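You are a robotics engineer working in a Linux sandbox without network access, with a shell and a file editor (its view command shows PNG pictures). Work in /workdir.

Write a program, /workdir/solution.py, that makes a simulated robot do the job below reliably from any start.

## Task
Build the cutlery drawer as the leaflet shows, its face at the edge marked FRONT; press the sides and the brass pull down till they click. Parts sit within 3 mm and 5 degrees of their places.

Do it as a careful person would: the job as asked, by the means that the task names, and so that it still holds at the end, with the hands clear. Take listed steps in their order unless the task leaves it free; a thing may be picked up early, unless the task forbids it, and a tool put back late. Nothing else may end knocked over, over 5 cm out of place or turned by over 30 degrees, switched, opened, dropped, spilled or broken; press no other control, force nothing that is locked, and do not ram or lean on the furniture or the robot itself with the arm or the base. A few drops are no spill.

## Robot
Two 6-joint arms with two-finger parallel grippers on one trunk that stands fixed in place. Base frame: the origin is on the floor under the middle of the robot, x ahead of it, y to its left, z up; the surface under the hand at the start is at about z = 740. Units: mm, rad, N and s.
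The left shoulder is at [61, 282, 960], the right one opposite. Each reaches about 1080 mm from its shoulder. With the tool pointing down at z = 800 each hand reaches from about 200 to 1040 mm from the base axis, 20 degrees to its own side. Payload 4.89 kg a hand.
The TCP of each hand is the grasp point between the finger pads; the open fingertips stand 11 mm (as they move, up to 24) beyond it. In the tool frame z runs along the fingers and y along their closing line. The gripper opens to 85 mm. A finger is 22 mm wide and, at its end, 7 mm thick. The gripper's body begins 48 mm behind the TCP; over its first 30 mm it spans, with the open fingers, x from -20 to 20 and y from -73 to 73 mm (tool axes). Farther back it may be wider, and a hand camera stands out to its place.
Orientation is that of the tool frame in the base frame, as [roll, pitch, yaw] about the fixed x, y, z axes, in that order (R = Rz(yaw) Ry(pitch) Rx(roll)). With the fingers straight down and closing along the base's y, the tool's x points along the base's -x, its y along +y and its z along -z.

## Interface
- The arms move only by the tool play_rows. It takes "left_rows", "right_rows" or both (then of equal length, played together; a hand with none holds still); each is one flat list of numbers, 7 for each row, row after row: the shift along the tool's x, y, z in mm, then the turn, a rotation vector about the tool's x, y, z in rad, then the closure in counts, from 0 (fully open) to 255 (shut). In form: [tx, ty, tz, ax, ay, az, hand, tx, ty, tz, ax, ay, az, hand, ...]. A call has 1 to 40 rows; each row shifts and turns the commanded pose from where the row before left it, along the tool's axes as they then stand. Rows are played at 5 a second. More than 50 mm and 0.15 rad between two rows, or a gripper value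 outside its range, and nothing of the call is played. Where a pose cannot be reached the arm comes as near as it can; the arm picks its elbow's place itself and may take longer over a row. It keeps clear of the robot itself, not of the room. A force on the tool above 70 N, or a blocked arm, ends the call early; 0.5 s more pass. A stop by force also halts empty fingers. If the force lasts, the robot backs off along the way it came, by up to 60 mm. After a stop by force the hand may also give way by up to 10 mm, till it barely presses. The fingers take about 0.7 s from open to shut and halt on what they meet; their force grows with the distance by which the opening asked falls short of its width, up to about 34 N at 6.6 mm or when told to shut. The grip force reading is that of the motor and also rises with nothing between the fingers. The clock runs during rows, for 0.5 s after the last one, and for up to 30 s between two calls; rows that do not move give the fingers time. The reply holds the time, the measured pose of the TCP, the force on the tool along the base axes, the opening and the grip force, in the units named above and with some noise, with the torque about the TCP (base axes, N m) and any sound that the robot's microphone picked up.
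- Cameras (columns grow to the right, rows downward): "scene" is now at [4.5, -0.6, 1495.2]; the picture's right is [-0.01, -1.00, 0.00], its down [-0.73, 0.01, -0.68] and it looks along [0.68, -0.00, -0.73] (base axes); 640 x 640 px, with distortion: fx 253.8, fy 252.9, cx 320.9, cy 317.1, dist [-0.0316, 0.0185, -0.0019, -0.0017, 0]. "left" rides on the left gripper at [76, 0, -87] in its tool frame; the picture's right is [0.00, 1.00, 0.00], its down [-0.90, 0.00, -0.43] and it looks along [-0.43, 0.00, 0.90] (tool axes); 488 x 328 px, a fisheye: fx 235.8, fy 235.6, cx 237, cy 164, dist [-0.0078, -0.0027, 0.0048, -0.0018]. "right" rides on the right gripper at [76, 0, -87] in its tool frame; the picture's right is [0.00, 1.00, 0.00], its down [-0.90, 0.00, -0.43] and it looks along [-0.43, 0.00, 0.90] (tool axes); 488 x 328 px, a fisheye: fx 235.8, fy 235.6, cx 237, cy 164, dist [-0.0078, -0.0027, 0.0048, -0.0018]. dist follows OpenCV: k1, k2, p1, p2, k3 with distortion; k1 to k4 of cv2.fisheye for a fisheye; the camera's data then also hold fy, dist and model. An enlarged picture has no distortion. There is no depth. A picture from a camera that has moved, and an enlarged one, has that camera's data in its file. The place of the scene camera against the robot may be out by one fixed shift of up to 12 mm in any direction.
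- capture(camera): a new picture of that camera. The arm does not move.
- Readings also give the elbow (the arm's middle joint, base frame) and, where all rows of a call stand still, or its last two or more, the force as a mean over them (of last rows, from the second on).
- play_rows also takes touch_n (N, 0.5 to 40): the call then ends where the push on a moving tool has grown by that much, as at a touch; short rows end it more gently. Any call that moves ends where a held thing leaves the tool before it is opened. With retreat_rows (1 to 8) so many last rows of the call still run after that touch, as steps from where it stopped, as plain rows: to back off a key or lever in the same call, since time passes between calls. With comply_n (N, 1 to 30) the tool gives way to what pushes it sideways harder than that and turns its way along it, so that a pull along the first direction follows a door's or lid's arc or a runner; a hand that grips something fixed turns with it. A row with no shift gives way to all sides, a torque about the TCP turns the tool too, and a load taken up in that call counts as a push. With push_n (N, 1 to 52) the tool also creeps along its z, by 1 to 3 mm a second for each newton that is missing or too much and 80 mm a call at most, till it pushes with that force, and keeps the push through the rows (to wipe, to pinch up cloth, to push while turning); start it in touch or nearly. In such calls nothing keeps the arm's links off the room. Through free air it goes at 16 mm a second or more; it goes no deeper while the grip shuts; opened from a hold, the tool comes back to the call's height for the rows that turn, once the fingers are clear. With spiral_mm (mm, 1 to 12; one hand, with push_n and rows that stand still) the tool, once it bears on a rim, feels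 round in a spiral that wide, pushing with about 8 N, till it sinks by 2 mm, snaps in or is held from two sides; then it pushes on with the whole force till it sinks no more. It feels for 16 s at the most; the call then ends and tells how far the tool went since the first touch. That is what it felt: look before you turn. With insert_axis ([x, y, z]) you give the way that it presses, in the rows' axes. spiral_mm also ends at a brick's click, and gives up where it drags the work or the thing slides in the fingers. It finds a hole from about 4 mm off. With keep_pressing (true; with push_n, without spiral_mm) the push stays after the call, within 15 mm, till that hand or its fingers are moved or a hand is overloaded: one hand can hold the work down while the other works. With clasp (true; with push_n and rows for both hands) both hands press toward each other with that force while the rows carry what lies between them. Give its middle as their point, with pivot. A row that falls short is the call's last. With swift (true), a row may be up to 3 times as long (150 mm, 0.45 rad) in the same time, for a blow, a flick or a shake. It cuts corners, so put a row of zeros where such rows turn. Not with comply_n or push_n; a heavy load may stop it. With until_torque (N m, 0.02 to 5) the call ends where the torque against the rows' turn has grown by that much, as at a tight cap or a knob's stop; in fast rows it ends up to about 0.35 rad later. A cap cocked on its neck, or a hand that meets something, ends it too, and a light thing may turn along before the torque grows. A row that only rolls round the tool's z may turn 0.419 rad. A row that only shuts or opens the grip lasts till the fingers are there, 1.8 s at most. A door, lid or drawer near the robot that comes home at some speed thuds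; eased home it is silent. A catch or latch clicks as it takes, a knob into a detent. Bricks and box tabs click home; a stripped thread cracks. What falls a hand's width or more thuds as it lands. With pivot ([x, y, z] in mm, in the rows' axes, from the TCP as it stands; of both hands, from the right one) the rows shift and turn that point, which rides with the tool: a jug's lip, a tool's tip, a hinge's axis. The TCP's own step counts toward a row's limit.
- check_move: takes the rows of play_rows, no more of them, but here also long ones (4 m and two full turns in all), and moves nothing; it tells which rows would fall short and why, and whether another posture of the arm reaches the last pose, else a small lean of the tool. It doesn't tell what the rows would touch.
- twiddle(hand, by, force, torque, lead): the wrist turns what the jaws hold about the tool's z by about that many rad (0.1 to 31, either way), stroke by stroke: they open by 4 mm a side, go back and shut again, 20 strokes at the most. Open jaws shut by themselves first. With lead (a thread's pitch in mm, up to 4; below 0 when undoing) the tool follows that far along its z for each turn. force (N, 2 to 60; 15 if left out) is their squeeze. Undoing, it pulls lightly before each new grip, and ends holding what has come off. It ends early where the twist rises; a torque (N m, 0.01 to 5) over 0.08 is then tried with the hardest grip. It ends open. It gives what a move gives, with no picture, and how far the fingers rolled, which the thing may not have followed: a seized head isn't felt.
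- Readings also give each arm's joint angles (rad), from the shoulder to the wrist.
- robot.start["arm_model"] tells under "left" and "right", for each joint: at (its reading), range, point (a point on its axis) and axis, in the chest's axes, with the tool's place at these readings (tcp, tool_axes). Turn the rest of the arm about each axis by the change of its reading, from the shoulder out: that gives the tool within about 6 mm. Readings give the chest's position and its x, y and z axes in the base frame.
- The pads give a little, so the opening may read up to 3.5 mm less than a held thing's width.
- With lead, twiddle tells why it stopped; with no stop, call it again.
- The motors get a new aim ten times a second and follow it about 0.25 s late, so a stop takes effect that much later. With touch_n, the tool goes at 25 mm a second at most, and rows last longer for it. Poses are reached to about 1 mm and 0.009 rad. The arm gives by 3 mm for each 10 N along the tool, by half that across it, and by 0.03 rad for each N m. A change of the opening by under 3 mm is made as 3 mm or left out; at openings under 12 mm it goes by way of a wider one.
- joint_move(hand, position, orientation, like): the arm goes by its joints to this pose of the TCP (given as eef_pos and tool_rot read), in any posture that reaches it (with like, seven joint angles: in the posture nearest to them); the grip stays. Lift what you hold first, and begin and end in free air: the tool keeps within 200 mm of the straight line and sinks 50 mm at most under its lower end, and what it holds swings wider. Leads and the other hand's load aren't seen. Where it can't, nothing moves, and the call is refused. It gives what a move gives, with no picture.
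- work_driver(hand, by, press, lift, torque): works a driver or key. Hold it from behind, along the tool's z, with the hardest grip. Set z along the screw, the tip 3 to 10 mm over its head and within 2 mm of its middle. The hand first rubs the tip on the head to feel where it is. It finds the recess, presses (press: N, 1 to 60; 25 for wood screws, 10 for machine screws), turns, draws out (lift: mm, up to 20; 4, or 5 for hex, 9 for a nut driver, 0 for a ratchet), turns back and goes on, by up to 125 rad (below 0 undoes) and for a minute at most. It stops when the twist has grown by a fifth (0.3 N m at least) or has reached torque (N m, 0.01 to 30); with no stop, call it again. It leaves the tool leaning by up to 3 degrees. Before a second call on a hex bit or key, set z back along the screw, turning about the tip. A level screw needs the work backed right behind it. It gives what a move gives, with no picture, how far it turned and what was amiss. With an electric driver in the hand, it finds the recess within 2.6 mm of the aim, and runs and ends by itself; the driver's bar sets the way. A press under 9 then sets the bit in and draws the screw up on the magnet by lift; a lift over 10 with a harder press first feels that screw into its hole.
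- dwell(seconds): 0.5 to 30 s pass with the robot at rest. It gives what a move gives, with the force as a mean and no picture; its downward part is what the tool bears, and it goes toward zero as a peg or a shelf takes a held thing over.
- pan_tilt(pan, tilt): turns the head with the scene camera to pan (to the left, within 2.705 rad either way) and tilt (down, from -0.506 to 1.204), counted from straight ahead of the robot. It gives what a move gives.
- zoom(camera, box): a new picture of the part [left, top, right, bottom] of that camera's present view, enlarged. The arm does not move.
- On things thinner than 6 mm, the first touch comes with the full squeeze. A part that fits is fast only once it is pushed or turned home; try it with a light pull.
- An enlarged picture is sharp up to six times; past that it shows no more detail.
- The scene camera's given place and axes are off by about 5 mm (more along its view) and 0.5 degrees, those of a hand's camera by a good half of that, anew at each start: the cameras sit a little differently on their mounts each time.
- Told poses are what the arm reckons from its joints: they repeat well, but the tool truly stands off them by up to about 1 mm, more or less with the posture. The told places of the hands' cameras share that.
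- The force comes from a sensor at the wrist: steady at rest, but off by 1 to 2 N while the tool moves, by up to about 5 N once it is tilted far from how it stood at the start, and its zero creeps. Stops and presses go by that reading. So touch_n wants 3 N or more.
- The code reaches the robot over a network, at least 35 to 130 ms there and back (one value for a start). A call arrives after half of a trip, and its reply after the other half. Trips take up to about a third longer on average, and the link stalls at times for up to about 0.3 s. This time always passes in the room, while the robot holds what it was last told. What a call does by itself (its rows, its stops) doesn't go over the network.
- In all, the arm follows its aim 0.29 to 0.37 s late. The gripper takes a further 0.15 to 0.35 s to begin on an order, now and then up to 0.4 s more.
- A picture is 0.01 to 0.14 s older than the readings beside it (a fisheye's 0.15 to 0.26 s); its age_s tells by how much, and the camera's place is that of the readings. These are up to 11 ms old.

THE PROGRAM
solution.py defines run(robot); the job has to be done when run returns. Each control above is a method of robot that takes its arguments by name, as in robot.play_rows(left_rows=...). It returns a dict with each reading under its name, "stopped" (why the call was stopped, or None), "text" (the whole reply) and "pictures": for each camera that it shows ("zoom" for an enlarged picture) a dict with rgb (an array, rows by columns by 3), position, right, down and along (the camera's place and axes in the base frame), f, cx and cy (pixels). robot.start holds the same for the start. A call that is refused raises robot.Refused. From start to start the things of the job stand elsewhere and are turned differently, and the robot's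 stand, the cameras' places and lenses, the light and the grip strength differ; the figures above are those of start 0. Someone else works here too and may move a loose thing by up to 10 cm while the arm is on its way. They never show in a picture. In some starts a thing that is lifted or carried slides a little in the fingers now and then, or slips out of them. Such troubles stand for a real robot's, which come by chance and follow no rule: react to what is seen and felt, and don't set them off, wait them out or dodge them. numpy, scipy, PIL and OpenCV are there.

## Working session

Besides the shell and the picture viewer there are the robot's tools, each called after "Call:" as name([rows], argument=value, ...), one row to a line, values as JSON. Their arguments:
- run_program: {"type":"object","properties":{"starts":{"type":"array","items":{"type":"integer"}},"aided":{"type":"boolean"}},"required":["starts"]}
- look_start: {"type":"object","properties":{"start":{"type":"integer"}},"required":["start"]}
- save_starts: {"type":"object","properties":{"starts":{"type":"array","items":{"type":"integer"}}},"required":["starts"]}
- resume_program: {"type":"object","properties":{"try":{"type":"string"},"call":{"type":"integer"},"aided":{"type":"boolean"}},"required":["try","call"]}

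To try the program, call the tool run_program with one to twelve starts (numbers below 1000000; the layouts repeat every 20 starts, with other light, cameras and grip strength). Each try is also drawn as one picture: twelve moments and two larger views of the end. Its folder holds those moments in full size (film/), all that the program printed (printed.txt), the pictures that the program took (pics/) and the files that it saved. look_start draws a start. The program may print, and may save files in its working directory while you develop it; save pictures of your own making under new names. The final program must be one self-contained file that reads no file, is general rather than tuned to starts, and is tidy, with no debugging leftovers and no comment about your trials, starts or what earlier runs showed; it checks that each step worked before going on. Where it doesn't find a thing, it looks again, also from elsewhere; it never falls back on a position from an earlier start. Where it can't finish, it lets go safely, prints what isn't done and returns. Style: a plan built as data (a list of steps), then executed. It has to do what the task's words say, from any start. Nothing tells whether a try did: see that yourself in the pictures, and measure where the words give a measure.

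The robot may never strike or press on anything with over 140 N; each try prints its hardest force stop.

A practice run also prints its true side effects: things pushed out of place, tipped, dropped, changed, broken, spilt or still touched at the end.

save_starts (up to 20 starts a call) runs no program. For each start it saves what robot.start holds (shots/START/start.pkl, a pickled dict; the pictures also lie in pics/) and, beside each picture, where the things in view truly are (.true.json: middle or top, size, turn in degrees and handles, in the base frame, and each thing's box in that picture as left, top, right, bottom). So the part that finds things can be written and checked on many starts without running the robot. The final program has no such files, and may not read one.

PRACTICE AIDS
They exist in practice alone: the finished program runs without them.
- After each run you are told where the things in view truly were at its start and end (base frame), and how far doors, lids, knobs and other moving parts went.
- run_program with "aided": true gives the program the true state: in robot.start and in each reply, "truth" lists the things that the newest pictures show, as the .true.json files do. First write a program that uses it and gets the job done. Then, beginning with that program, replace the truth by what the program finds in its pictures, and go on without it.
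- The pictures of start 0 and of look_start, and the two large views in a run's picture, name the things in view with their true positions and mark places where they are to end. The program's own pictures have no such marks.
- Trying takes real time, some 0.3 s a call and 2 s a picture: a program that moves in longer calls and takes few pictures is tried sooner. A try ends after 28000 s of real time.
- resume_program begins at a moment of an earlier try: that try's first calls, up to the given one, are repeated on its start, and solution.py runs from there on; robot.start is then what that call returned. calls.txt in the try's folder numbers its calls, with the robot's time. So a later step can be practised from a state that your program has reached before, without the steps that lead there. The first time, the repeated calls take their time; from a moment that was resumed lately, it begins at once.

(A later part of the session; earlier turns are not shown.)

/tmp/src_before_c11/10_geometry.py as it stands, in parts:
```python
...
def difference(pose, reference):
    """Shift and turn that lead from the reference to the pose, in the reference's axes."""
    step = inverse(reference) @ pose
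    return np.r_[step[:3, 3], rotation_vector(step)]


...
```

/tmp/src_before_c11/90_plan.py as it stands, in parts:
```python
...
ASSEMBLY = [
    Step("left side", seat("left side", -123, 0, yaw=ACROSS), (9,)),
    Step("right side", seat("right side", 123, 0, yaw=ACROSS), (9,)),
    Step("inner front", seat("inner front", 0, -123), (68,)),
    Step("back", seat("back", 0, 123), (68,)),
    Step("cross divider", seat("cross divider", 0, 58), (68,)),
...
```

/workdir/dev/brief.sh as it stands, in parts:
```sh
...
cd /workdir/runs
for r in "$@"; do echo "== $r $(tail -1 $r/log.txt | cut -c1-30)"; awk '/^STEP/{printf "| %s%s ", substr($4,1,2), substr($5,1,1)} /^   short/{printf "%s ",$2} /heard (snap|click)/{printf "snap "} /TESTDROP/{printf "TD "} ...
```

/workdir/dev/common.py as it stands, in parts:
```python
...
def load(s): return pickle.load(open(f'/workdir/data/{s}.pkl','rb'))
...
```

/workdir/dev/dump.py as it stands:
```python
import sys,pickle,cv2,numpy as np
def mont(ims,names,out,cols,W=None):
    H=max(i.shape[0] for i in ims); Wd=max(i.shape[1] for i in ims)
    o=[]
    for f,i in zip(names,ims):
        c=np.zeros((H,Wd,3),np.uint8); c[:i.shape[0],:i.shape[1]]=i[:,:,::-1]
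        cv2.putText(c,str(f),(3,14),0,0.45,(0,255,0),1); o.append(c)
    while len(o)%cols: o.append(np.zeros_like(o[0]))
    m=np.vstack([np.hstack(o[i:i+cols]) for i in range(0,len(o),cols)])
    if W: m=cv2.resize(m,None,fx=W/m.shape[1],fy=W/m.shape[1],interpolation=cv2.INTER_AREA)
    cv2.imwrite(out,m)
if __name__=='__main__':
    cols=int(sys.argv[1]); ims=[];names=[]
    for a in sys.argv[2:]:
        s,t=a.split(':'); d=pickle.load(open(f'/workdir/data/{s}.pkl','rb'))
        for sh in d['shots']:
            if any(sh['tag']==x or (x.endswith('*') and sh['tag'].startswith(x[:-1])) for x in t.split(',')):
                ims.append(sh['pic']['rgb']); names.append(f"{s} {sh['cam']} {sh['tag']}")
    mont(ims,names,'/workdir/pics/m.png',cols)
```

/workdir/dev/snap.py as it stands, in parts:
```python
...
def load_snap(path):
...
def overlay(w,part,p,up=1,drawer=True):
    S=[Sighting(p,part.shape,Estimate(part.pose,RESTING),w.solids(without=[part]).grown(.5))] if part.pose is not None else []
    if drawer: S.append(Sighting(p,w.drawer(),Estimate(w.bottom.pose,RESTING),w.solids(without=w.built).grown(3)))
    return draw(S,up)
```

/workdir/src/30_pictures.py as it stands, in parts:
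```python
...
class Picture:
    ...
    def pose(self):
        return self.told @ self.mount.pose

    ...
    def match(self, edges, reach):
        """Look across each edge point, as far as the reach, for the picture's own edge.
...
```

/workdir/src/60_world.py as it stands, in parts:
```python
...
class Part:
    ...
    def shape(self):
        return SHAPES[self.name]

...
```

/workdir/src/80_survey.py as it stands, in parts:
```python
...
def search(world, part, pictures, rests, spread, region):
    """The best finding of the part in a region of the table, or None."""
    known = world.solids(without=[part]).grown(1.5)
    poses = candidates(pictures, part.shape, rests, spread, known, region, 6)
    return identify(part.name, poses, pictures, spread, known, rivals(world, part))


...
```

```bash
cd /workdir && cat dev/hooks.py dev/hooks2.py dev/x_a.py dev/x_drop.py dev/build.sh dev/final.sh; bash dev/lg.sh 028_start23 4 40; bash dev/lg.sh 028_start23 5 60
```

```text
# ---- development hooks (never part of the final program) ----
import time, pickle, traceback
np.set_printoptions(precision=2, suppress=True, linewidth=200)
K6 = np.array([1, 1, 1, 1e3, 1e3, 1e3])
NAMES={'drawer bottom':'bottom','drawer back':'back','drawer face':'face','top till':'till','left drawer side':'left side','right drawer side':'right side','edge pull':'pull'}
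LOG = open("log.txt", "w")
def log(*a):
    print(*a, file=LOG, flush=True)
def true_parts(truth):
    out=[]
    for t in truth:
        n=NAMES.get(t['name'],t['name'])
        if n not in SHAPES: continue
        P=shift(*t['centre'])@spin(Z,np.radians(t['yaw']))
        if 'side' in n: P=P@spin(Z,np.pi/2)@shift(z=4.5)
        if n=='face': P=P@shift(y=-11.5,z=0.5)
        if n=='cross divider' and t.get('tilt',0)>60: P=P@spin(X,np.pi/2)
        out.append((n,P,t))
    return out
def err(part, truth):
    es=[difference(part.pose@S,P) for n,P,t in true_parts(truth) if n==part.name for S in (part.shape.symmetries if part.name!='bottom' else [np.eye(4)])]
    return min(es,key=lambda e:np.linalg.norm(e[:3])+50*np.linalg.norm(e[3:])) if es else None
# ---- tracing ----
CELL = []
def _truth(): return CELL[0].link.readings.get('truth') or []
def _now(): return '%.0f' % CELL[0].link.readings['time_s']
CALLS=[0]
_call = Link.call
def _call2(self, control, **a):
    CALLS[0] += 1
    r = _call(self, control, **a)
    h = r['text'].partition('heard:')[2].strip()
    if h or (r['stopped'] and 'as was asked' not in r['stopped']): log('   call', CALLS[0], control, '|', (r['stopped'] or '')[:90], '| heard', h)
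    return r
Link.call = _call2
_init = Cell.__init__
def _init2(self, *a):
    _init(self, *a); CELL.append(self)
Cell.__init__ = _init2
SHOTS = []
_pic = Cell.picture
def _pic2(self, data, camera):
    p = _pic(self, data, camera); p.data, p.cam, p.n = data, camera, CALLS[0]; return p
Cell.picture = _pic2
def trace(name, after=None):
    f = globals()[name]
    @__import__('functools').wraps(f)
    def g(*a, **k):
        log(f'[{_now()}s #{CALLS[0]} cpu{time.process_time():.0f}]', name, *[getattr(x, 'name', None) or getattr(x, 'part', None) or getattr(x, 'side', '') for x in a if not isinstance(x,(Cell,World))])
        r = f(*a, **k)
        if after: after(r, *a)
        return r
    globals()[name] = g
def _e(part):
    e = err(part, _truth()) if part.pose is not None else None
    return None if e is None else (e * K6).round(1)
def _snap(tag, world, part, pictures):
    pickle.dump(dict(tag=tag, part=world.parts.index(part), last=part.last_pose, truth=_truth(), pics=[(p.data, p.cam, p.mount.pose, (p.arms.centres, p.arms.axes, p.arms.halves)) for p in pictures],
        parts=[(p.name, p.pose, p.seat) for p in world.parts + [world.leaflet]], racks=(world.racks.centres, world.racks.axes, world.racks.halves), table=world.table, tools=[a.pose for a in CELL[0].arms]), open(f'snap_{CALLS[0]:03d}_{tag}.pkl', 'wb'))
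_confirm = confirm
def confirm(world, part, pictures, least, earlier=()):
    b = part.pose; _snap('confirm', world, part, [*earlier, *pictures])
    _confirm(world, part, pictures, least, earlier)
    log('   confirm', (difference(part.pose, b) * K6).round(1), 'err', _e(part))
_mp = measure_part
def measure_part(world, part, pictures, pivot, searches, drawer):
    b = part.pose; _snap('measure', world, part, pictures)
    r = _mp(world, part, pictures, pivot, searches, drawer)
    e = err(world.bottom, _truth())
    log('   part %.2f' % r, (difference(part.pose, b) * K6).round(1), 'err', _e(part), *(['drawer', (difference(world.bottom.pose, LASTB[0]) * K6).round(1)[[0,1,5]], 'err', None if e is None else e[:3].round(1)] if drawer else []))
    return r
_sa = search_around
def search_around(world, part, pictures, near, before):
    keep, part.last_pose = part.last_pose, near; _snap('find', world, part, pictures); part.last_pose = keep
    r = _sa(world, part, pictures, near, before)
    if r: log('   at', r.pose[:3,3], 'up', r.pose[2,:3], 'err', _e(Part(part.name, r.pose)))
    return r
LASTB=[None]
_md = measure_drawer
def measure_drawer(world, pictures, *a):
    LASTB[0] = world.bottom.pose
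    return _md(world, pictures, *a)
for _n in ('survey', 'prepare', 'build_in', 'find', 'look_for', 'pick', 'set_down', 'insert', 'press', 'inspect', 'drag', 'hand_over', 'get_clear', 'park', 'secure'):
    if _n in globals(): trace(_n)
def _state(cell):
    w = cell.world
    return dict(parts=[(p.pose, p.seat, p.last_pose) for p in w.parts + [w.leaflet]], racks=(w.racks.centres, w.racks.axes, w.racks.halves), table=w.table,
        mounts={k: m.pose for k, m in cell.mounts.items()}, closures=[a.closure for a in cell.arms], aims=[a.aim for a in cell.arms], start=START[0])
START = []
_persist = persist
def persist(cell, action, *a):
    index = next((i for i, p in enumerate(PLAN) if p[1] is action and p[2:] == a), len(PLAN))
    log(f'STEP {index} #{CALLS[0]}', a[0].part if a else '')
    pickle.dump(dict(_state(cell), index=index, calls=CALLS[0]), open(f'state_{index:02d}.pkl', 'wb'))
    return _persist(cell, action, *a)
PLAN = [(n, globals()[f.__name__], *a) for n, f, *a in PLAN]
RESUME, STOP_AT = None, None
_run0 = run
def _run(robot):
    if not RESUME:
        START.append({k: v for k, v in robot.start.items() if k != 'truth'})
        return _run0(robot)
    s = pickle.load(open(f'/workdir/runs/{RESUME[0]}/state_{RESUME[1]:02d}.pkl', 'rb')); START.append(s['start'])
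    now = dict(robot.start); robot.start = {**s['start'], **now, 'pictures': s['start']['pictures'], 'arm_model': s['start']['arm_model']}
    cell = Cell(robot, [st.part for st in ASSEMBLY]); w = cell.world; CALLS[0] = s['calls']
    for p, v in zip(w.parts + [w.leaflet], s['parts']): p.pose, p.seat, p.last_pose = v
    w.racks, w.table = Boxes(*s['racks']), s['table']
    for k, m in cell.mounts.items(): m.pose = m.prior = s['mounts'][k]
    cell.link.latched = sum(bool(p.shape.catches) for p in w.built)
    for a, c, aim in zip(cell.arms, s['closures'], s['aims']): a.closure, a.aim = c, aim
    for _, action, *a in PLAN[s['index']:STOP_AT]:
        if persist(cell, action, *a): break
def run(robot):
    try:
        _run(robot)
    except Exception:
        log(traceback.format_exc()); print('EXC', traceback.format_exc()[-300:])
    log('end', _now(), CALLS[0], 'cpu', time.process_time())
RESUME=('023_start159',13); STOP_AT=14
NUDGES=((1.5,0),)+NUDGES
_pl=Arm.play
def _pl2(self,poses,**o):
    if len(poses)==10 and self.load and self.load.name=='pull' and not o:
        for k in (slice(0,1),slice(1,4),slice(4,8),slice(8,10)):
            r=_pl(self,poses[k]); log('   rub',difference(self.load.pose,CELL[0].world.bottom.pose@ASSEMBLY[11].seat)[:3],self.force)
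        return r
    return _pl(self,poses,**o)
Arm.play=_pl2
# ---- practice only: let parts fall while they are carried, to exercise the recovery ----
DROP = dict(rng=None, done=set(), chance={'face': 0.9, 'pull': 0.5, 'till': 0.6}, other=0.3)
_play0 = Arm.play
def _play_drop(self, poses, **options):
    if DROP['rng'] is None:
        DROP['rng'] = np.random.default_rng(int(abs(self.link.readings['right_eef_pos'][0] * 1000 + CELL[0].overview.eye[2] * 77)))
    rng, part = DROP['rng'], self.load
    if part and not options and len(poses) >= 5 and id(part) not in DROP['done'] and len(CELL[0].world.loose) < 14:
        DROP['done'].add(id(part))
        if rng.random() < DROP['chance'].get(part.name, DROP['other']):
            k = int(rng.integers(1, len(poses)))
            poses = (poses + poses[-1:] * 3)[:k + 2]
            rows, aims = self.rows(poses[-40:])
            for row in rows[-3:]: row[6] = int(255 * (1 - (self.grasp.width + 7) / 85))
            self.link.call('play_rows', **{f'{self.side}_rows': sum(rows, [])})
            self.aim = self.pose
            self.link.call('play_rows', **{f'{self.side}_rows': [0, 0, 0, 0, 0, 0, 255]})
            log('   TESTDROP', part.name, (self.pose @ self.hold)[:3, 3], 'opening', self.opening)
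            self.follow_load('')
            return None
    return _play0(self, poses, **options)
Arm.play = _play_drop
ATTEMPTS = 7
#!/bin/bash
# usage: build.sh [extra files appended]
cd /workdir; cat src/[0-9]*.py "$@" > solution.py; python3 -m py_compile solution.py
#!/bin/bash
cd /workdir; cat src/[0-9]*.py | grep -v '^ *log(' | sed -e :a -e '/^\n*$/{$d;N;ba' -e '}' > solution.py; python3 -m py_compile solution.py
STEP 4 #142 inner front
[267s #142] build_in inner front
[267s #142] pick inner front
 scores ((0.8), (0.8))
 confirm [-0.2 1. 0 0. 0 -0.8] err None
 scores ((0.83), (0.82))
 confirm [-0.3 -0.2 0 0 0 1. ] err None
transfer right 0.3302353615347296
[288s #153] insert right inner front 
 drawer 0.87
 part 0.85 [-0.9 1.3 0.4 -0.2 -2.2 -0.2] err None drawer [1.7 -1.7 1.1] err None
 drawer 0.85
 part 0.77 [0. 0 0.1 -0.1 -0.1 -0.1] err None drawer [-0.5 0.8 -0.1] err None
 reach [-0.5 0 0.3 0.4 -1.7 6.9]
 rim 68 force [-1.7 -0.1 1.8] [0.0, -0.07, 0.03] None
 short 63.4 (0, 0)
 drawer 0.87
 part 0.86 [-0.6 0.2 -0.2 0 2.7 0.1] err None drawer [0.4 -0.5 -0.7] err None
 drawer 0.85
 part 0.78 [0.1 0 -0.2 0 0.1 -0.1] err None drawer [-0.9 0.8 0.1] err None
 reach [-0.2 0.2 0.5 1.3 -4.6 5.3]
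 rim 68 force [-1.5 -0.7 1.3] [0.02, -0.09, 0.07] None
 call 180 play_rows | stopped in row 7 (right hand): the force on the tool changed by as much as was asked; the | heard pop
stopped in row 7 (right hand): the force on the tool changed by as much as was asked; the commanded pose now lies on the row's line, as far along as the tool got
 short 48.2 (0, 0)
 call 181 play_rows | | heard snap
 drawer 0.88
 part 0.84 [-0.3 -0.3 0.2 0.1 104.1 -0.5] err None drawer [-0.9 -1.4 -7.5] err None
 drawer 0.86
 part 0.78 [0.1 0 -0.1 0 -0.1 -0.2] err None drawer [-0.5 0.6 -0.8] err None
 reach [-0.4 0.2 -0.2 1.4 -1.6 0.8]
 rim 68 force [-0.8 2.6 3.6] [0.11, -0.14, -0.14] None
 short 64.9 (0, 1.5)
 drawer 0.89
 part 0.86 [-0.4 0 -2.9 0.1 23.8 -0.2] err None drawer [0.3 -0.5 0.9] err None
 drawer 0.86
 part 0.78 [0.2 0 -0.4 0 0.2 -0.3] err None drawer [-0.3 0.7 -0.2] err None
 reach [-0.3 0.1 0 0.7 0.4 -2. ]
 rim 68 force [-0.1 -0.3 -0.2] [0.0, 0.03, 0.0] None
 short 0.0 (0, -1.5)
STEP 5 #213 back
[370s #213] build_in back
[370s #213] pick back
 scores ((0.8), (0.8))
 confirm [-0.4 0.9 0 0. 0 -1.2] err None
 scores ((0.82), (0.77))
 confirm [-0.7 -0.1 0 0 0 0.7] err None
transfer right 3.4916222555704444
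[383s #222] insert right back 
 drawer 0.88
 part 0.82 [1. 0.8 0.5 -0.2 -1.4 -0.4] err None drawer [-0.8 0.4 1.1] err None
 drawer 0.88
 part 0.77 [-0.1 0 0.3 -0.1 -0.4 0 ] err None drawer [0.6 -0.5 -1. ] err None
 reach [-0.7 -0.6 -0.7 0.3 3.8 2. ]
 rim 68 force [-3.2 0.3 2.3] [-0.06, -0.22, 0.01] None
 short 64.6 (0, 0)
 drawer 0.89
 part 0.83 [0 -0.1 -0.2 -0.1 3.3 -0.4] err None drawer [-0.2 0.5 1.2] err None
 drawer 0.87
 part 0.75 [-0.2 0 0.3 -0.1 -0.2 -0.2] err None drawer [0.3 -0.3 -0.3] err None
 reach [0.4 0.1 -0.2 0 0.7 -0.5]
 rim 68 force [-2.1 0.3 2.1] [0.02, -0.11, 0.0] None
 short 64.7 (0, 0)
 drawer 0.88
 part 0.83 [-0.6 0.2 -0.3 0 0 -0.4] err None drawer [-0.6 0.2 1.2] err None
 drawer 0.88
 part 0.82 [0 0 0.1 -0.1 0 -0.1] err None drawer [-0.1 -0.3 -1.2] err None
 reach [0 -0.5 -0.3 -0.9 1.7 -0.1]
 rim 68 force [-1.8 0.1 9. ] [-0.09, 0.15, -0.07] None
 short 69.0 (0, 1.5)
 drawer 0.88
 part 0.84 [-0.2 -0.3 -0.2 0.1 0.1 -0.4] err None drawer [-0.1 -0.1 0.6] err None
 drawer 0.88
 part 0.78 [0.1 0 0 0.1 -0.1 -0.1] err None drawer [0.3 -0.5 -1.1] err None
 reach [0.1 -0.5 -0.5 -2. 2.7 4.9]
 rim 68 force [1.8 -0.9 3.9] [0.0, 0.29, 0.0] None
 short 65.6 (0, -1.5)
 drawer 0.89
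 part 0.83 [1.2 0.2 -0.1 0.2 -17.7 -0.4] err None drawer [0 0.8 1. ] err None
 drawer 0.88
 part 0.78 [-0.1 0 0.2 0.1 -0.1 -0.1] err None drawer [0.2 -0.7 -1.6] err None
 reach [-0.4 0 0 1.6 4.5 3.7]
 rim 68 force [-0.1 -0.3 0.3] [-0.02, -0.02, 0.03] None
 short 6.7 (2, 0)
 drawer 0.88
 part 0.82 [-2.1 0 -6.1 0.2 -3. -0.1] err None drawer [-0.9 0.7 2. ] err None
 drawer 0.88
 part 0.62 [-0.1 0 0.1 0.2 0.1 0 ] err None drawer [0.5 -0.5 -0.5] err None
 reach [-0.5 -0.7 0.8 1.7 -1.5 -3.6]
 rim 68 force [-1.3 -0.5 3.6] [0.02, -0.25, -0.03] None
 short 64.0 (-2, 0)
SETBACK the back doesn't go in
[486s #302] get_clear
[487s #303] build_in back
 drawer 0.78
[488s #305] pick back
transfer right 0.05428384273611245
[488s #305] insert right back 
 drawer 0.88
 part 0.82 [-1.2 0.2 0.2 -0.1 33.6 -0.3] err None drawer [-0.5 -0.4 3.3] err None
```

```bash
cd /workdir && cat dev/rims.py; cat dev/lg.sh dev/brief.sh; for r in $(ls runs | grep -E '^02[678]'); do grep -H -E "^   (rim|short)" runs/$r/log.txt | sed 's#runs/##; s#/log.txt##' ; done > /tmp/rims.txt; wc -l /tmp/rims.txt; python3 - <<'E'
import re,glob,collections,numpy as np
for kind in ('side','inner front','back','cross','long','short','face','pull','till'):
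    rows=[]
    for f in sorted(glob.glob('/workdir/runs/02[5678]_*/log.txt')):
        cur=None
        for l in open(f):
            m=re.search(r'\] insert (left|right) (.*)',l)
            if m: cur=m.group(2).strip()
            m=re.match(r'   rim (\d+) force \[(.*?)\]',l)
            if m and cur and kind in cur:
                rows.append((f.split('/')[-2],int(m.group(1)),np.array(m.group(2).split(),float)))
    bad=[r for r in rows if r[2][2]>=1.4]
    print(kind,len(rows),len(bad))
    for r in bad: print('    ',r)
E
```

```text
import sys,re,glob,numpy as np
rows=[]
for r in sys.argv[1:]:
  for f in sorted(glob.glob(f'/workdir/runs/{r}*/log.txt')):
    step=None; cur=[]
    for l in open(f):
        if l.startswith('STEP'): step=' '.join(l.split()[3:])
        m=re.match(r'\s+rim (\d+) force \[(.*?)\] \[(.*?)\] (.*)',l)
        if m: cur.append((int(m[1]),np.array(m[2].split(),float),np.array(m[3].split(),float),m[4][:200]))
        m=re.match(r'\s+short (\S+)',l)
        if m:
            for i,c in enumerate(cur): rows.append((f.split('/')[-2],step,*c,float(m[1]),i==len(cur)-1))
            cur=[]
np.set_printoptions(precision=2,suppress=True,linewidth=200)
ok=[r for r in rows if r[6]<4]
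print(len(rows),len(ok))
fz=np.array([r[3][2] for r in ok]); print('ok fz',np.percentile(fz,[0,5,25,50,75,90,95,99,100]))
print('ok with fz>0.8'); 
for r in ok:
    if r[3][2]>0.8: print('  ',*r)
print('fail')
for r in rows:
    if r[6]>=4 and r[7]: print('  ',*r)
#!/bin/bash
# usage: lg.sh run step_index [lines]
awk "/^STEP $2 /{f=1} f" /workdir/runs/$1/log.txt | sed -E 's/np.float64//g; s/ +/ /g; s/\[ /[/g; s/-0\. /0 /g; s/ 0\. / 0 /g; s/ cpu[0-9]+//' | cut -c1-170 | head -${3:-40}
#!/bin/bash
# usage: brief.sh run_folder...  : one line a step
cd /workdir/runs
for r in "$@"; do echo "== $r $(tail -1 $r/log.txt | cut -c1-30)"; awk '/^STEP/{printf "| %s%s ", substr($4,1,2), substr($5,1,1)} /^   short/{printf "%s ",$2} /heard (snap|click)/{printf "snap "} /TESTDROP/{printf "TD "} /heard thud/{printf "THUD "} /SETBACK/{sub("SETBACK ","");printf "<%s> ",$0} /\] (find|hand_over|drag|set_down|press) /{printf "%s ",$4} /Traceback/{printf "EXC "} /force on the tool|blocked/{printf "FORCE "} END{print ""}' $r/log.txt | cut -c1-900; done
1059 /tmp/rims.txt
side 61 1
     ('026_start163', 9, array([-0.2,  0.9,  8.8]))
inner front 35 3
     ('027_start180', 68, array([-2.4, -0.8,  2.6]))
     ('028_start23', 68, array([-1.7, -0.1,  1.8]))
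     ('028_start23', 68, array([-0.8,  2.6,  3.6]))
back 50 19
     ('027_start183', 68, array([-2.6, -0.2,  3.6]))
     ('027_start183', 68, array([-2.4,  1.2,  2.8]))
     ('027_start183', 68, array([2.8, 1.4, 5.6]))
     ('027_start183', 68, array([-1.8, -1. ,  7. ]))
     ('027_start183', 68, array([2.1, 1. , 1.4]))
     ('027_start183', 68, array([-2.6,  0. ,  6.1]))
     ('028_start20', 68, array([-0.5,  1.3,  4.2]))
     ('028_start21', 68, array([2.6, 0.8, 1.8]))
     ('028_start23', 68, array([-3.2,  0.3,  2.3]))
     ('028_start23', 68, array([-2.1,  0.3,  2.1]))
     ('028_start23', 68, array([-1.8,  0.1,  9. ]))
     ('028_start23', 68, array([ 1.8, -0.9,  3.9]))
     ('028_start23', 68, array([-1.3, -0.5,  3.6]))
     ('028_start23', 68, array([-2.8,  0. ,  2.2]))
     ('028_start23', 68, array([-4.7, -0.4,  4.2]))
     ('028_start23', 68, array([-2.3, -0.5, 11.6]))
     ('028_start23', 68, array([-2.2, -1.5,  9.4]))
     ('028_start23', 68, array([-2.3, -0.7,  4.1]))
     ('028_start24', 68, array([-0.8, -1.4,  3.2]))
cross 49 17
     ('027_start183', 68, array([-2.2, -0.7,  1.6]))
     ('028_start21', 68, array([-1.3, -1.3,  2.4]))
     ('028_start21', 68, array([ 0.2, -1. ,  2.6]))
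     ('028_start21', 68, array([-0.4, -0.6,  3.4]))
     ('028_start21', 68, array([ 0.2, -0.8,  2.9]))
     ('028_start21', 68, array([ 0. , -0.6,  2.7]))
     ('028_start21', 68, array([ 0.4, -0.8,  3.1]))
     ('028_start21', 68, array([ 0. , -0.5,  1.9]))
     ('028_start21', 68, array([-0.2, -0.5,  2.7]))
     ('028_start21', 68, array([ 0.6, -0.8,  3.2]))
     ('028_start21', 68, array([-1.7, -1.6,  2.9]))
     ('028_start21', 68, array([-0.8, -0.7,  2.5]))
     ('028_start21', 68, array([-0.2, -0.4,  3. ]))
     ('028_start21', 68, array([ 0.1, -0.4,  2. ]))
     ('028_start21', 68, array([-3.7, -0.7,  1.4]))
     ('028_start21', 68, array([-0.4, -2.5,  2. ]))
     ('028_start21', 68, array([-0.1,  1.9,  1.8]))
long 181 3
     ('026_start161', 68, array([-2.3,  0.1,  2.6]))
     ('026_start168', 68, array([-2.9, -0.3,  2.6]))
     ('027_start180', 68, array([0.8, 0. , 2.1]))
short 122 1
     ('026_start161', 45, array([3.4, 0.5, 1.5]))
face 88 23
     ('027_start183', 20, array([-0.5, -0.1,  7.1]))
     ('027_start183', 20, array([-0.5,  0.3,  6.9]))
     ('027_start183', 20, array([0.1, 0.2, 7.3]))
     ('027_start183', 20, array([-1.4, -0.3,  8.4]))
     ('027_start183', 20, array([-1. ,  0.5,  7.7]))
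     ('027_start183', 20, array([-0.5, -0.7,  7.1]))
     ('027_start183', 20, array([-0.1,  0.4,  6.6]))
     ('027_start183', 20, array([-0.7,  0.8,  5.7]))
     ('027_start183', 20, array([-0.9, -0.5,  6.6]))
     ('027_start183', 20, array([-0.3, -1. ,  6.7]))
     ('027_start183', 20, array([-0.9,  0.6,  7.3]))
     ('027_start183', 20, array([-0.5, -0.8,  6.3]))
     ('027_start183', 20, array([-0.4,  0.4,  7.6]))
     ('027_start183', 20, array([-0.2,  0.4,  6.1]))
     ('027_start183', 20, array([-0.8, -0.2,  7.1]))
     ('027_start183', 20, array([ 0. , -0.1,  7. ]))
     ('027_start183', 20, array([-0.2,  0.5,  7. ]))
     ('027_start183', 20, array([0. , 1.1, 6.6]))
     ('027_start183', 20, array([-0.9, -0.1,  7.5]))
     ('027_start183', 20, array([-0.2,  0.5,  5.4]))
     ('027_start183', 20, array([ 0.5, -0.7,  6.6]))
     ('027_start183', 20, array([-0.8,  0.2,  6.3]))
     ('027_start183', 20, array([-0.1,  0.8,  7. ]))
pull 22 0
till 20 0
```

```bash
cd /workdir && export OMP_NUM_THREADS=1 OPENBLAS_NUM_THREADS=1 && cat dev/common.py | head -60; python3 - <<'E'
import pickle,numpy as np
for r in ('028_start23','027_start183','028_start21'):
    s=pickle.load(open(f'/workdir/runs/{r}/state_05.pkl','rb'))
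    P=s['parts'][0][0]; print(r,P[:3,3].round(1),np.degrees(np.arctan2(P[1,0],P[0,0])), s['calls'])
E
bash dev/lg.sh 027_start183 5 70 | grep -E "rim|short|reach|transfer|STEP"; ls runs/027_start183 | head -20
```

```text
import sys,pickle,glob,time,cv2,numpy as np
sys.path.insert(0,'/workdir/dev')
for f in sorted(glob.glob('/workdir/src/[0-9]*.py')): exec(compile(open(f).read(),f,'exec'))
from dump import mont
def log(*a): pass
NAMES={'drawer bottom':'bottom','drawer back':'back','drawer face':'face','top till':'till','left drawer side':'left side','right drawer side':'right side','edge pull':'pull'}
def true_parts(truth):
    out=[]
    for t in truth:
        n=NAMES.get(t['name'],t['name'])
        if n not in SHAPES: continue
        P=shift(*t['centre'])@spin(Z,np.radians(t['yaw']))
        if 'side' in n: P=P@spin(Z,np.pi/2)@shift(z=4.5)
        if n=='face': P=P@shift(y=-11.5,z=0.5)
        if n.endswith('divider'): P[2,3]=round(P[2,3]-0.5)+0.5 if abs(P[2,3]-746)>1 else P[2,3]
        if n.endswith('divider') and abs(t['foot_top_z'][1]-t['foot_top_z'][0]-45)<0.6: P[2,3]=t['foot_top_z'][0]+22.5
        if n=='cross divider' and t.get('tilt',0)>60: P=P@spin(X,np.pi/2)
        out.append((n,P,t))
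    return out
def load(s): return pickle.load(open(f'/workdir/data/{s}.pkl','rb'))
def draw(sightings,up=1,img=None):
    pic=sightings[0].picture
    im=cv2.resize(np.ascontiguousarray(pic.rgb),None,fx=up,fy=up,interpolation=cv2.INTER_CUBIC) if img is None else img
    for s in sightings:
        e,sup=s.support()
        for p,v in zip(s.picture.project(e.points),sup):
            cv2.circle(im,tuple(np.round(((p+0.5)*up-0.5)*16).astype(int)),12,(int(255*(1-v)),int(255*v),0),-1,cv2.LINE_AA,4)
    return im
def sumboxes(l):
    o=Boxes()
    for b in l: o=o+b
    return o
def pics_of(d,mounts):
    out=[]
    for sh in d['shots']:
        g=sumboxes([gripper_boxes(85).grown(1).at(sh['tools'][h]) for h in HANDS])
        p=Picture(sh['pic'],mounts[sh['cam']],g); p.tag=sh['tag']; p.cam=sh['cam']; out.append(p)
    return out
def new_mounts():
    m={h:Estimate(np.eye(4),[1.8,1.8,4.5,.004,.004,.004]) for h in HANDS}
    m['scene']=Estimate(np.eye(4),[10,10,12,.01,.01,.01]); return m
def calibrated(s):
    d=load(s); m=new_mounts(); pics=pics_of(d,m); parts=true_parts(d['truth'])
    B=[P for n,P,t in parts if n=='bottom'][0]
    others=sumboxes([SHAPES[n].boxes.grown(3).at(P) for n,P,t in parts if n!='bottom'])
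    e=Estimate(B,[10,10,0.3,.001,.001,.05])
    S=[Sighting(p,SHAPES['bottom'],e,others) for p in pics if p.tag.startswith('bottom')]
    fit(S,[e,m['left'],m['right']],(8,4,2,1))
    S=[Sighting(p,SHAPES['bottom'],e,others) for p in pics if p.tag.startswith('tile')]
    fit(S,[m['scene']],(30,15,8,4,2,1))
    parts=[(n,e.pose if n=='bottom' else P,t) for n,P,t in parts]
    return d,m,pics,parts
K6=np.array([1,1,1,1e3,1e3,1e3])
np.set_printoptions(precision=2,suppress=True,linewidth=200)
class FakeLink:
    def __init__(s,start): s.readings=dict(start)
def true_world(s):
    d=load(s); link=FakeLink(d['start']); arms=[Arm(link,h) for h in HANDS]
    w=World([st.part for st in ASSEMBLY])
    for n,P,t in true_parts(d['truth']):
028_start23 [740.4 -93.5 746. ] 175.86471614431466 213
027_start183 [738.9 -41.1 745.9] -177.006951754453 181
028_start21 [740.7  56.9 746. ] 90.49707542947989 173
STEP 5 #181 back
transfer right 3.483043732819439
 reach [-0.3 0.1 0.1 -1.1 2. -0.5]
 rim 68 force [-2.6 -0.2 3.6] [-0.15, -0.09, -0.12] None
 short 64.4 (0, 0)
 reach [0 -0.1 0.3 -0.3 -0.7 -1.2]
 rim 68 force [-2.4 1.2 2.8] [-0.24, -0.07, -0.09] None
 short 64.2 (0, 0)
 reach [-0.5 0 0.3 -1.8 -1.2 0.4]
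 rim 68 force [2.8 1.4 5.6] [-0.15, 0.63, 0.05] None
 short 65.8 (0, 1.5)
 reach [-0.3 0.2 0.3 2.1 4.8 -1.2]
 rim 68 force [-1.8 -1. 7. ] [-0.12, -0.24, 0.04] None
 short 66.2 (0, -1.5)
 reach [-0.1 -0.1 0.4 2.1 1.5 0.3]
calls.txt
film
film.png
log.txt
pics
printed.txt
snap_036_find.pkl
snap_040_find.pkl
snap_044_find.pkl
snap_048_find.pkl
snap_052_find.pkl
snap_056_find.pkl
snap_059_confirm.pkl
snap_061_confirm.pkl
snap_068_measure.pkl
snap_089_confirm.pkl
snap_091_confirm.pkl
snap_098_measure.pkl
snap_1005_find.pkl
snap_1009_find.pkl
```

```bash
cd /workdir && bash dev/brief.sh $(ls runs | grep ^027); cat runs/027_start183/printed.txt | tail -5
```

```text
== 027_start180 end 900 558 cpu 84.603498935
|  |  set_down drag | les 2.1 press snap | ris 1.3 press snap | inf 65.2 0.2 | ba -0.1 | crd -0.3 | lod 0.2 | lod 5.3 press | lod 63.7 -0.4 | shd 38.5 0.3 | shd 0.4 | fa 0.0 | pu <the pull isn't where it was> find 0.9 press snap | ti -0.5 |  |  
== 027_start181 end 909 585 cpu 80.484564122
|  |  set_down drag | les 1.2 press snap | ris 1.2 press snap | inf -0.0 | ba -0.8 | crd 0.1 | lod -0.0 | lod 0.3 | lod 3.0 | shd 19.9 62.5 63.3 -0.0 | shd -0.3 | fa -0.2 | pu drag find set_down 1.1 press snap | ti -0.4 |  |  
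== 027_start183 end 3025 1400 cpu 984.54666431
|  |  set_down drag | les 1.8 press snap | ris 1.5 press snap | inf 0.0 | ba <the back slipped out of the right hand> find <the back slipped out of the right hand> find 64.4 64.2 65.8 66.2 63.7 65.9 <the back doesn't go in> 0.3 | crd 63.6 -0.2 | lod -0.1 | lod 4.2 | lod 0.4 | shd 0.4 | shd 0.3 | fa 18.9 19.3 18.9 18.8 19.1 19.0 <the face doesn't go in> 18.7 19.1 18.9 19.0 19.1 <the face slipped out of the right hand> find hand_over 19.0 19.0 19.4 19.3 19.4 19.3 <the face doesn't go in> set_down find 19.1 19.2 19.1 19.0 18.9 18.8 <the face doesn't go in> <the face slipped out of the right hand> find <no hand can take the face to its seat> find <no hand can take the face to its seat> find <no hand can take the face to its seat> find <no hand can take the face to its seat> find <no hand can take the face to its seat> find <the face isn't to be seen> find <no hand can take the face to its se
== 027_start184 end 2221 899 cpu 957.985505753
|  |  set_down THUD <the cross divider slipped out of the right hand> find drag | les 1.5 press snap | ris 1.4 press snap | inf -0.1 | ba -0.1 | crd 0.2 | lod 6.2 | lod THUD <the long divider slipped out of the left hand> find hand_over -0.1 | lod 0.2 | shd -0.1 | shd -0.2 | fa THUD <the face slipped out of the right hand> find <no hand can take the face to its seat> find find <no hand can take the face to its seat> find find <no hand can take the face to its seat> find <no hand can take the face to its seat> find find <no hand can take the face to its seat> find find <no hand can take the face to its seat> find <the face isn't to be seen> find <no hand can take the face to its seat> find find <no hand can take the face to its seat> find <the face isn't to be seen> find <no hand can take the face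 to its seat> |  
== 027_start186 end 812 516 cpu 79.046493569
|  |  set_down drag | les 1.9 press snap | ris 1.2 press snap | inf 0.0 | ba -0.2 | crd -0.6 | lod 0.3 | lod 0.5 | lod 0.6 | shd 0.2 | shd -0.2 | fa -0.0 | pu drag find 0.5 press snap | ti -0.3 |  |  
== 027_start189 end 906 579 cpu 106.36024311
|  |  set_down <the cross divider slipped out of the left hand> find set_down drag | les 1.8 press snap | ris THUD <the right side slipped out of the left hand> find press press press 0.8 press snap | inf -0.3 | ba 0.3 | crd -0.3 | lod -0.4 | lod 0.2 | lod 0.2 | shd 0.2 | shd -0.4 | fa -0.7 | pu drag find 0.9 press snap | ti -0.6 |  |  
== 027_start191 end 825 518 cpu 75.65057631
|  |  set_down drag | les 1.8 press snap FORCE FORCE | ris 3.2 press snap | inf -0.4 | ba -0.0 | crd -0.3 | lod -0.7 press | lod -0.2 press | lod 0.9 | shd -0.0 | shd 0.3 | fa -0.8 | pu 0.6 press snap | ti -0.3 |  |  
== 027_start193 end 794 505 cpu 62.650941727
|  |  drag | les 1.2 press snap | ris hand_over 1.9 press snap | inf 0.2 | ba -0.3 | crd 0.1 | lod -0.2 | lod 0.7 | lod 0.4 | shd 0.2 | shd -0.8 | fa -0.1 | pu set_down 1.0 press snap | ti -0.6 |  |  
== 027_start195 end 784 505 cpu 77.518819205
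|  |  drag | les 1.5 press snap | ris 1.3 press snap | inf -0.1 | ba 0.3 | crd 0.2 | lod 0.1 | lod -0.1 | lod 2.9 | shd 40.0 0.1 | shd -0.8 | fa -0.6 | pu <the pull isn't where it was> find 1.4 press snap | ti -0.2 |  |  
== 027_start196 end 703 470 cpu 70.293624208
|  |  drag | les 1.3 press snap | ris 1.5 press snap | inf -0.2 | ba 0.1 | crd -0.5 | lod -0.2 | lod 0.3 | lod 0.4 | shd 0.1 | shd -1.0 | fa -0.5 | pu 1.1 press snap | ti -0.3 |  |  
Given up: no hand can take the face to its seat. Not done: building in the face, building in the pull, building in the till, making sure of the catches.
```

View /workdir/runs/027_start183/film.png

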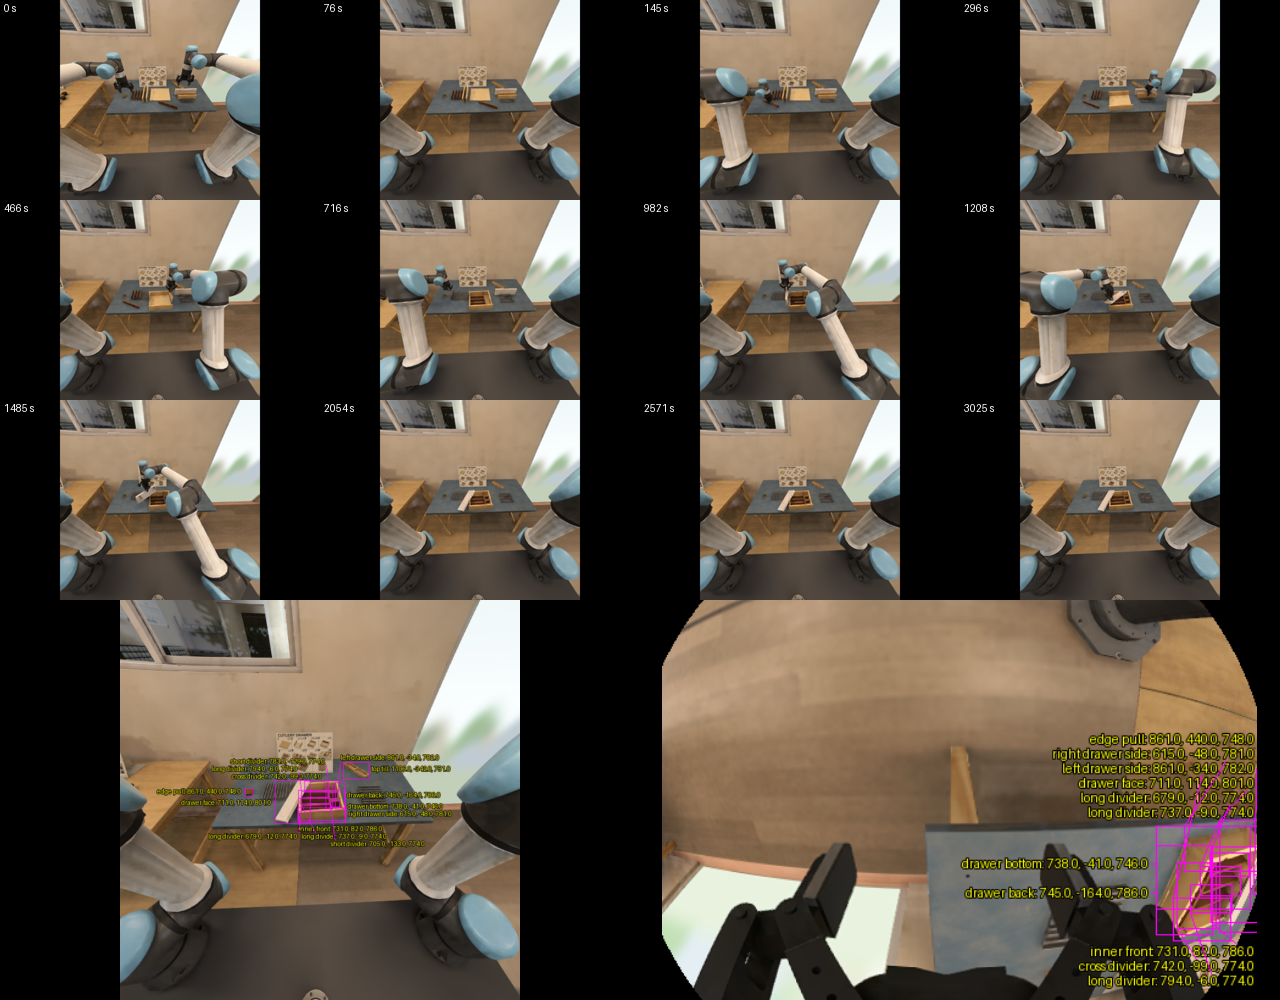

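```bash
cd /workdir && bash dev/lg.sh 027_start183 12 50; cat dev/t_show.py; ls runs/027_start183 | grep measure | tr '\n' ' '
```

```text
STEP 12 #523 face
[803s #523] build_in face
[803s #523] pick face
 scores ((0.79), (0.79))
 confirm [-0.1 -0.9 0 0. 0 3.4] err None
 scores ((0.82), (0.81))
 confirm [0.1 -0.1 0 0 0 0 ] err None
transfer right 3.116928305793231
[824s #535] insert right face 
 drawer 0.68
 part 0.68 [0. 0.2 0.1 -0.2 -1.6 0.4] err None drawer [-1.2 0.9 -0.7] err None
 drawer 0.67
 part 0.64 [-0.1 0 0 0 0.6 0.1] err None drawer [-0.4 -0.8 1.1] err None
 reach [0.5 0.3 0.2 1.3 -2.1 -0.2]
 rim 77 force [0.9 0.2 0.6] [-0.03, 0.19, -0.03] None
 reach [-0.2 0.6 -0.2 1.3 -2.1 -0.2]
 rim 20 force [-0.5 -0.1 7.1] [-0.04, -0.03, -0.05] None
 short 18.9 (0, 0)
 drawer 0.69
 part 0.70 [0.6 -0.2 0.2 -0.3 2.6 0.5] err None drawer [0.7 0.4 -1.3] err None
 drawer 0.67
 part 0.60 [0.3 0 -1.4 -0.2 1.4 0.4] err None drawer [-1.2 -0.5 1. ] err None
 drawer 0.67
 part 0.73 [-0.7 0.6 -3.1 -0.1 -1.9 1.1] err None drawer [0.9 0.6 -0.1] err None
 drawer 0.67
 part 0.72 [0. 0 0.2 -0.2 0.1 0.4] err None drawer [-0.3 0.4 -0.2] err None
 reach [-0.3 0.8 -0.1 0.5 3.7 -3.2]
 rim 77 force [0.6 0.3 0.7] [-0.08, 0.13, -0.03] None
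 reach [-0.4 0.4 -0.4 0.5 3.7 -3.2]
 rim 20 force [-0.5 0.3 6.9] [-0.08, -0.03, -0.04] None
 short 19.3 (0, 0)
 drawer 0.68
 part 0.75 [0.2 -0.9 -0.1 -0.3 -0.4 0.4] err None drawer [0.1 -0.7 0.4] err None
 drawer 0.67
 part 0.62 [0 0 0 -0.2 0.8 0.3] err None drawer [0 -0.2 0.1] err None
 reach [-0.6 0.7 0.1 2. 5.3 3.5]
 rim 77 force [0.9 0.1 -0.2] [-0.05, 0.16, -0.02] None
 reach [-0.4 0.5 -0.4 2. 5.3 3.5]
 rim 20 force [0.1 0.2 7.3] [-0.03, -0.12, -0.02] None
 short 18.9 (0, 1.5)
 drawer 0.67
 part 0.74 [-0.1 0.4 0 -0.1 3. 0.3] err None drawer [0.4 0.4 -0.4] err None
 drawer 0.67
 part 0.76 [0 0 0.2 -0.1 -0.6 0 ] err None drawer [-0.7 0 1.1] err None
 reach [-0.5 0.3 0.7 -3.4 -0.1 -3.1]
 rim 77 force [0.5 0.8 0.2] [-0.13, 0.11, -0.01] None
 reach [-0.7 0.4 0 -3.4 -0.1 -3.1]
 rim 20 force [-1.4 -0.3 8.4] [-0.12, -0.03, -0.05] None
 short 18.8 (0, -1.5)
 drawer 0.68
# montage of the pictures of find-snaps: RUN:CALL[:i,j]
exec(open('/workdir/dev/snap.py').read())
ims=[]
for a in sys.argv[1:]:
    r,n,*idx=a.split(':')
    d,w,part,pics=load_snap(f'{r}:{n}')
    for i in (map(int,idx[0].split(',')) if idx else [1]):
        im=np.ascontiguousarray(overlay(w,part,pics[i],1,False) if part.pose is not None else pics[i].rgb)
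        s=480/max(im.shape[:2]); im=cv2.resize(im,None,fx=s,fy=s); o=np.zeros((480,480,3),np.uint8); o[:im.shape[0],:im.shape[1]]=im[:480,:480]
        cv2.putText(o,f'{r[-7:]}:{n}:{i}',(4,16),0,0.55,(255,255,0),2); ims.append(o)
while len(ims)%3: ims.append(np.zeros((480,480,3),np.uint8))
cv2.imwrite('/workdir/pics/v.png',np.vstack([np.hstack(ims[i:i+3]) for i in range(0,len(ims),3)])[...,::-1])
snap_068_measure.pkl snap_098_measure.pkl snap_101_measure.pkl snap_117_measure.pkl snap_130_measure.pkl snap_133_measure.pkl snap_149_measure.pkl snap_166_measure.pkl snap_170_measure.pkl snap_181_measure.pkl snap_229_measure.pkl snap_233_measure.pkl snap_242_measure.pkl snap_246_measure.pkl snap_255_measure.pkl snap_259_measure.pkl snap_268_measure.pkl snap_272_measure.pkl snap_281_measure.pkl snap_285_measure.pkl snap_294_measure.pkl snap_298_measure.pkl snap_311_measure.pkl snap_315_measure.pkl snap_325_measure.pkl snap_339_measure.pkl snap_343_measure.pkl snap_352_measure.pkl snap_356_measure.pkl snap_366_measure.pkl snap_379_measure.pkl snap_382_measure.pkl snap_395_measure.pkl snap_407_measure.pkl snap_410_measure.pkl snap_424_measure.pkl snap_437_measure.pkl snap_441_measure.pkl snap_454_measure.pkl snap_470_measure.pkl snap_474_measure.pkl snap_488_measure.pkl snap_505_measure.pkl snap_509_measure.pkl snap_523_measure.pkl snap_540_measure.pkl snap_545_measure.pkl snap_557_measure.pkl snap_561_measure.pkl snap_564_measure.pkl snap_567_measure.pkl snap_579_measure.pkl snap_583_measure.pkl snap_596_measure.pkl snap_600_measure.pkl snap_613_measure.pkl snap_617_measure.pkl snap_630_measure.pkl snap_635_measure.pkl snap_650_measure.pkl snap_654_measure.pkl snap_666_measure.pkl snap_670_measure.pkl snap_682_measure.pkl snap_686_measure.pkl snap_698_measure.pkl snap_702_measure.pkl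 snap_714_measure.pkl snap_718_measure.pkl snap_730_measure.pkl snap_750_measure.pkl snap_766_measure.pkl snap_770_measure.pkl snap_782_measure.pkl snap_786_measure.pkl snap_798_measure.pkl snap_802_measure.pkl snap_814_measure.pkl snap_818_measure.pkl snap_830_measure.pkl snap_834_measure.pkl snap_846_measure.pkl snap_850_measure.pkl snap_863_measure.pkl snap_892_measure.pkl snap_896_measure.pkl snap_908_measure.pkl snap_912_measure.pkl snap_924_measure.pkl snap_928_measure.pkl snap_941_measure.pkl snap_945_measure.pkl snap_957_measure.pkl snap_961_measure.pkl snap_973_measure.pkl snap_977_measure.pkl snap_994_measure.pkl 
```

```bash
cd /workdir && export OMP_NUM_THREADS=1 OPENBLAS_NUM_THREADS=1 && cat dev/snap.py && python3 - <<'E'
exec(open('/workdir/dev/snap.py').read())
ims=[]
for n in (540,545):
    d,w,part,pics=load_snap(f'027_start183:{n}')
    print(len(pics), difference(part.pose, w.bottom.pose@ASSEMBLY[10].seat))
    for p in (pics[0],pics[-1]):
        im=np.ascontiguousarray(overlay(w,part,p,2,True))
        s=800/max(im.shape[:2]); im=cv2.resize(im,None,fx=s,fy=s); o=np.zeros((800,800,3),np.uint8); o[:im.shape[0],:im.shape[1]]=im[:800,:800]; ims.append(o)
cv2.imwrite('/workdir/pics/v.png',np.vstack([np.hstack(ims[:2]),np.hstack(ims[2:])])[...,::-1])
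E
```

```text
exec(open('/workdir/dev/common.py').read())
@lru_cache(maxsize=2)
def first_pics(run):
    try: s=pickle.load(open(sorted(glob.glob(f'/workdir/runs/{run}/state_*.pkl'))[0],'rb'))['start']
    except Exception: return {}
    link=FakeLink(s); arms=joined(Arm(link,h).boxes(JOINT_CAPS) for h in HANDS)
    return {c:Picture(s['pictures'][c],Estimate(np.eye(4),SCENE_DRIFT),arms) for c in s['pictures']}
def load_snap(path):
    if not path.startswith('/'):
        r,n=path.split(':'); path=glob.glob(f'/workdir/runs/{r}/snap_{int(n):03d}_*.pkl')[0]
    d=pickle.load(open(path,'rb'))
    w=World([s.part for s in ASSEMBLY])
    for p,(n,pose,seat_) in zip(w.parts+[w.leaflet],d['parts']): p.name,p.pose,p.seat=n,pose,seat_
    w.racks=Boxes(*d['racks']); w.table=d['table']
    pics=[]; first=first_pics(path.split('/')[3])
    for data,c,m,a in d['pics']:
        p=Picture(data,Estimate(m,SCENE_DRIFT),Boxes(*a),first.get(c)); p.cam=c; p.drifts=c=='scene'; pics.append(p)
    return d,w,w.parts[d['part']],pics
def overlay(w,part,p,up=1,drawer=True):
    S=[Sighting(p,part.shape,Estimate(part.pose,RESTING),w.solids(without=[part]).grown(.5))] if part.pose is not None else []
    if drawer: S.append(Sighting(p,w.drawer(),Estimate(w.bottom.pose,RESTING),w.solids(without=w.built).grown(3)))
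    return draw(S,up)
2 [  0.78  -2.34 102.     0.     0.    -0.79]
2 [-0.05 -2.18 81.84  0.    0.   -0.  ]
```

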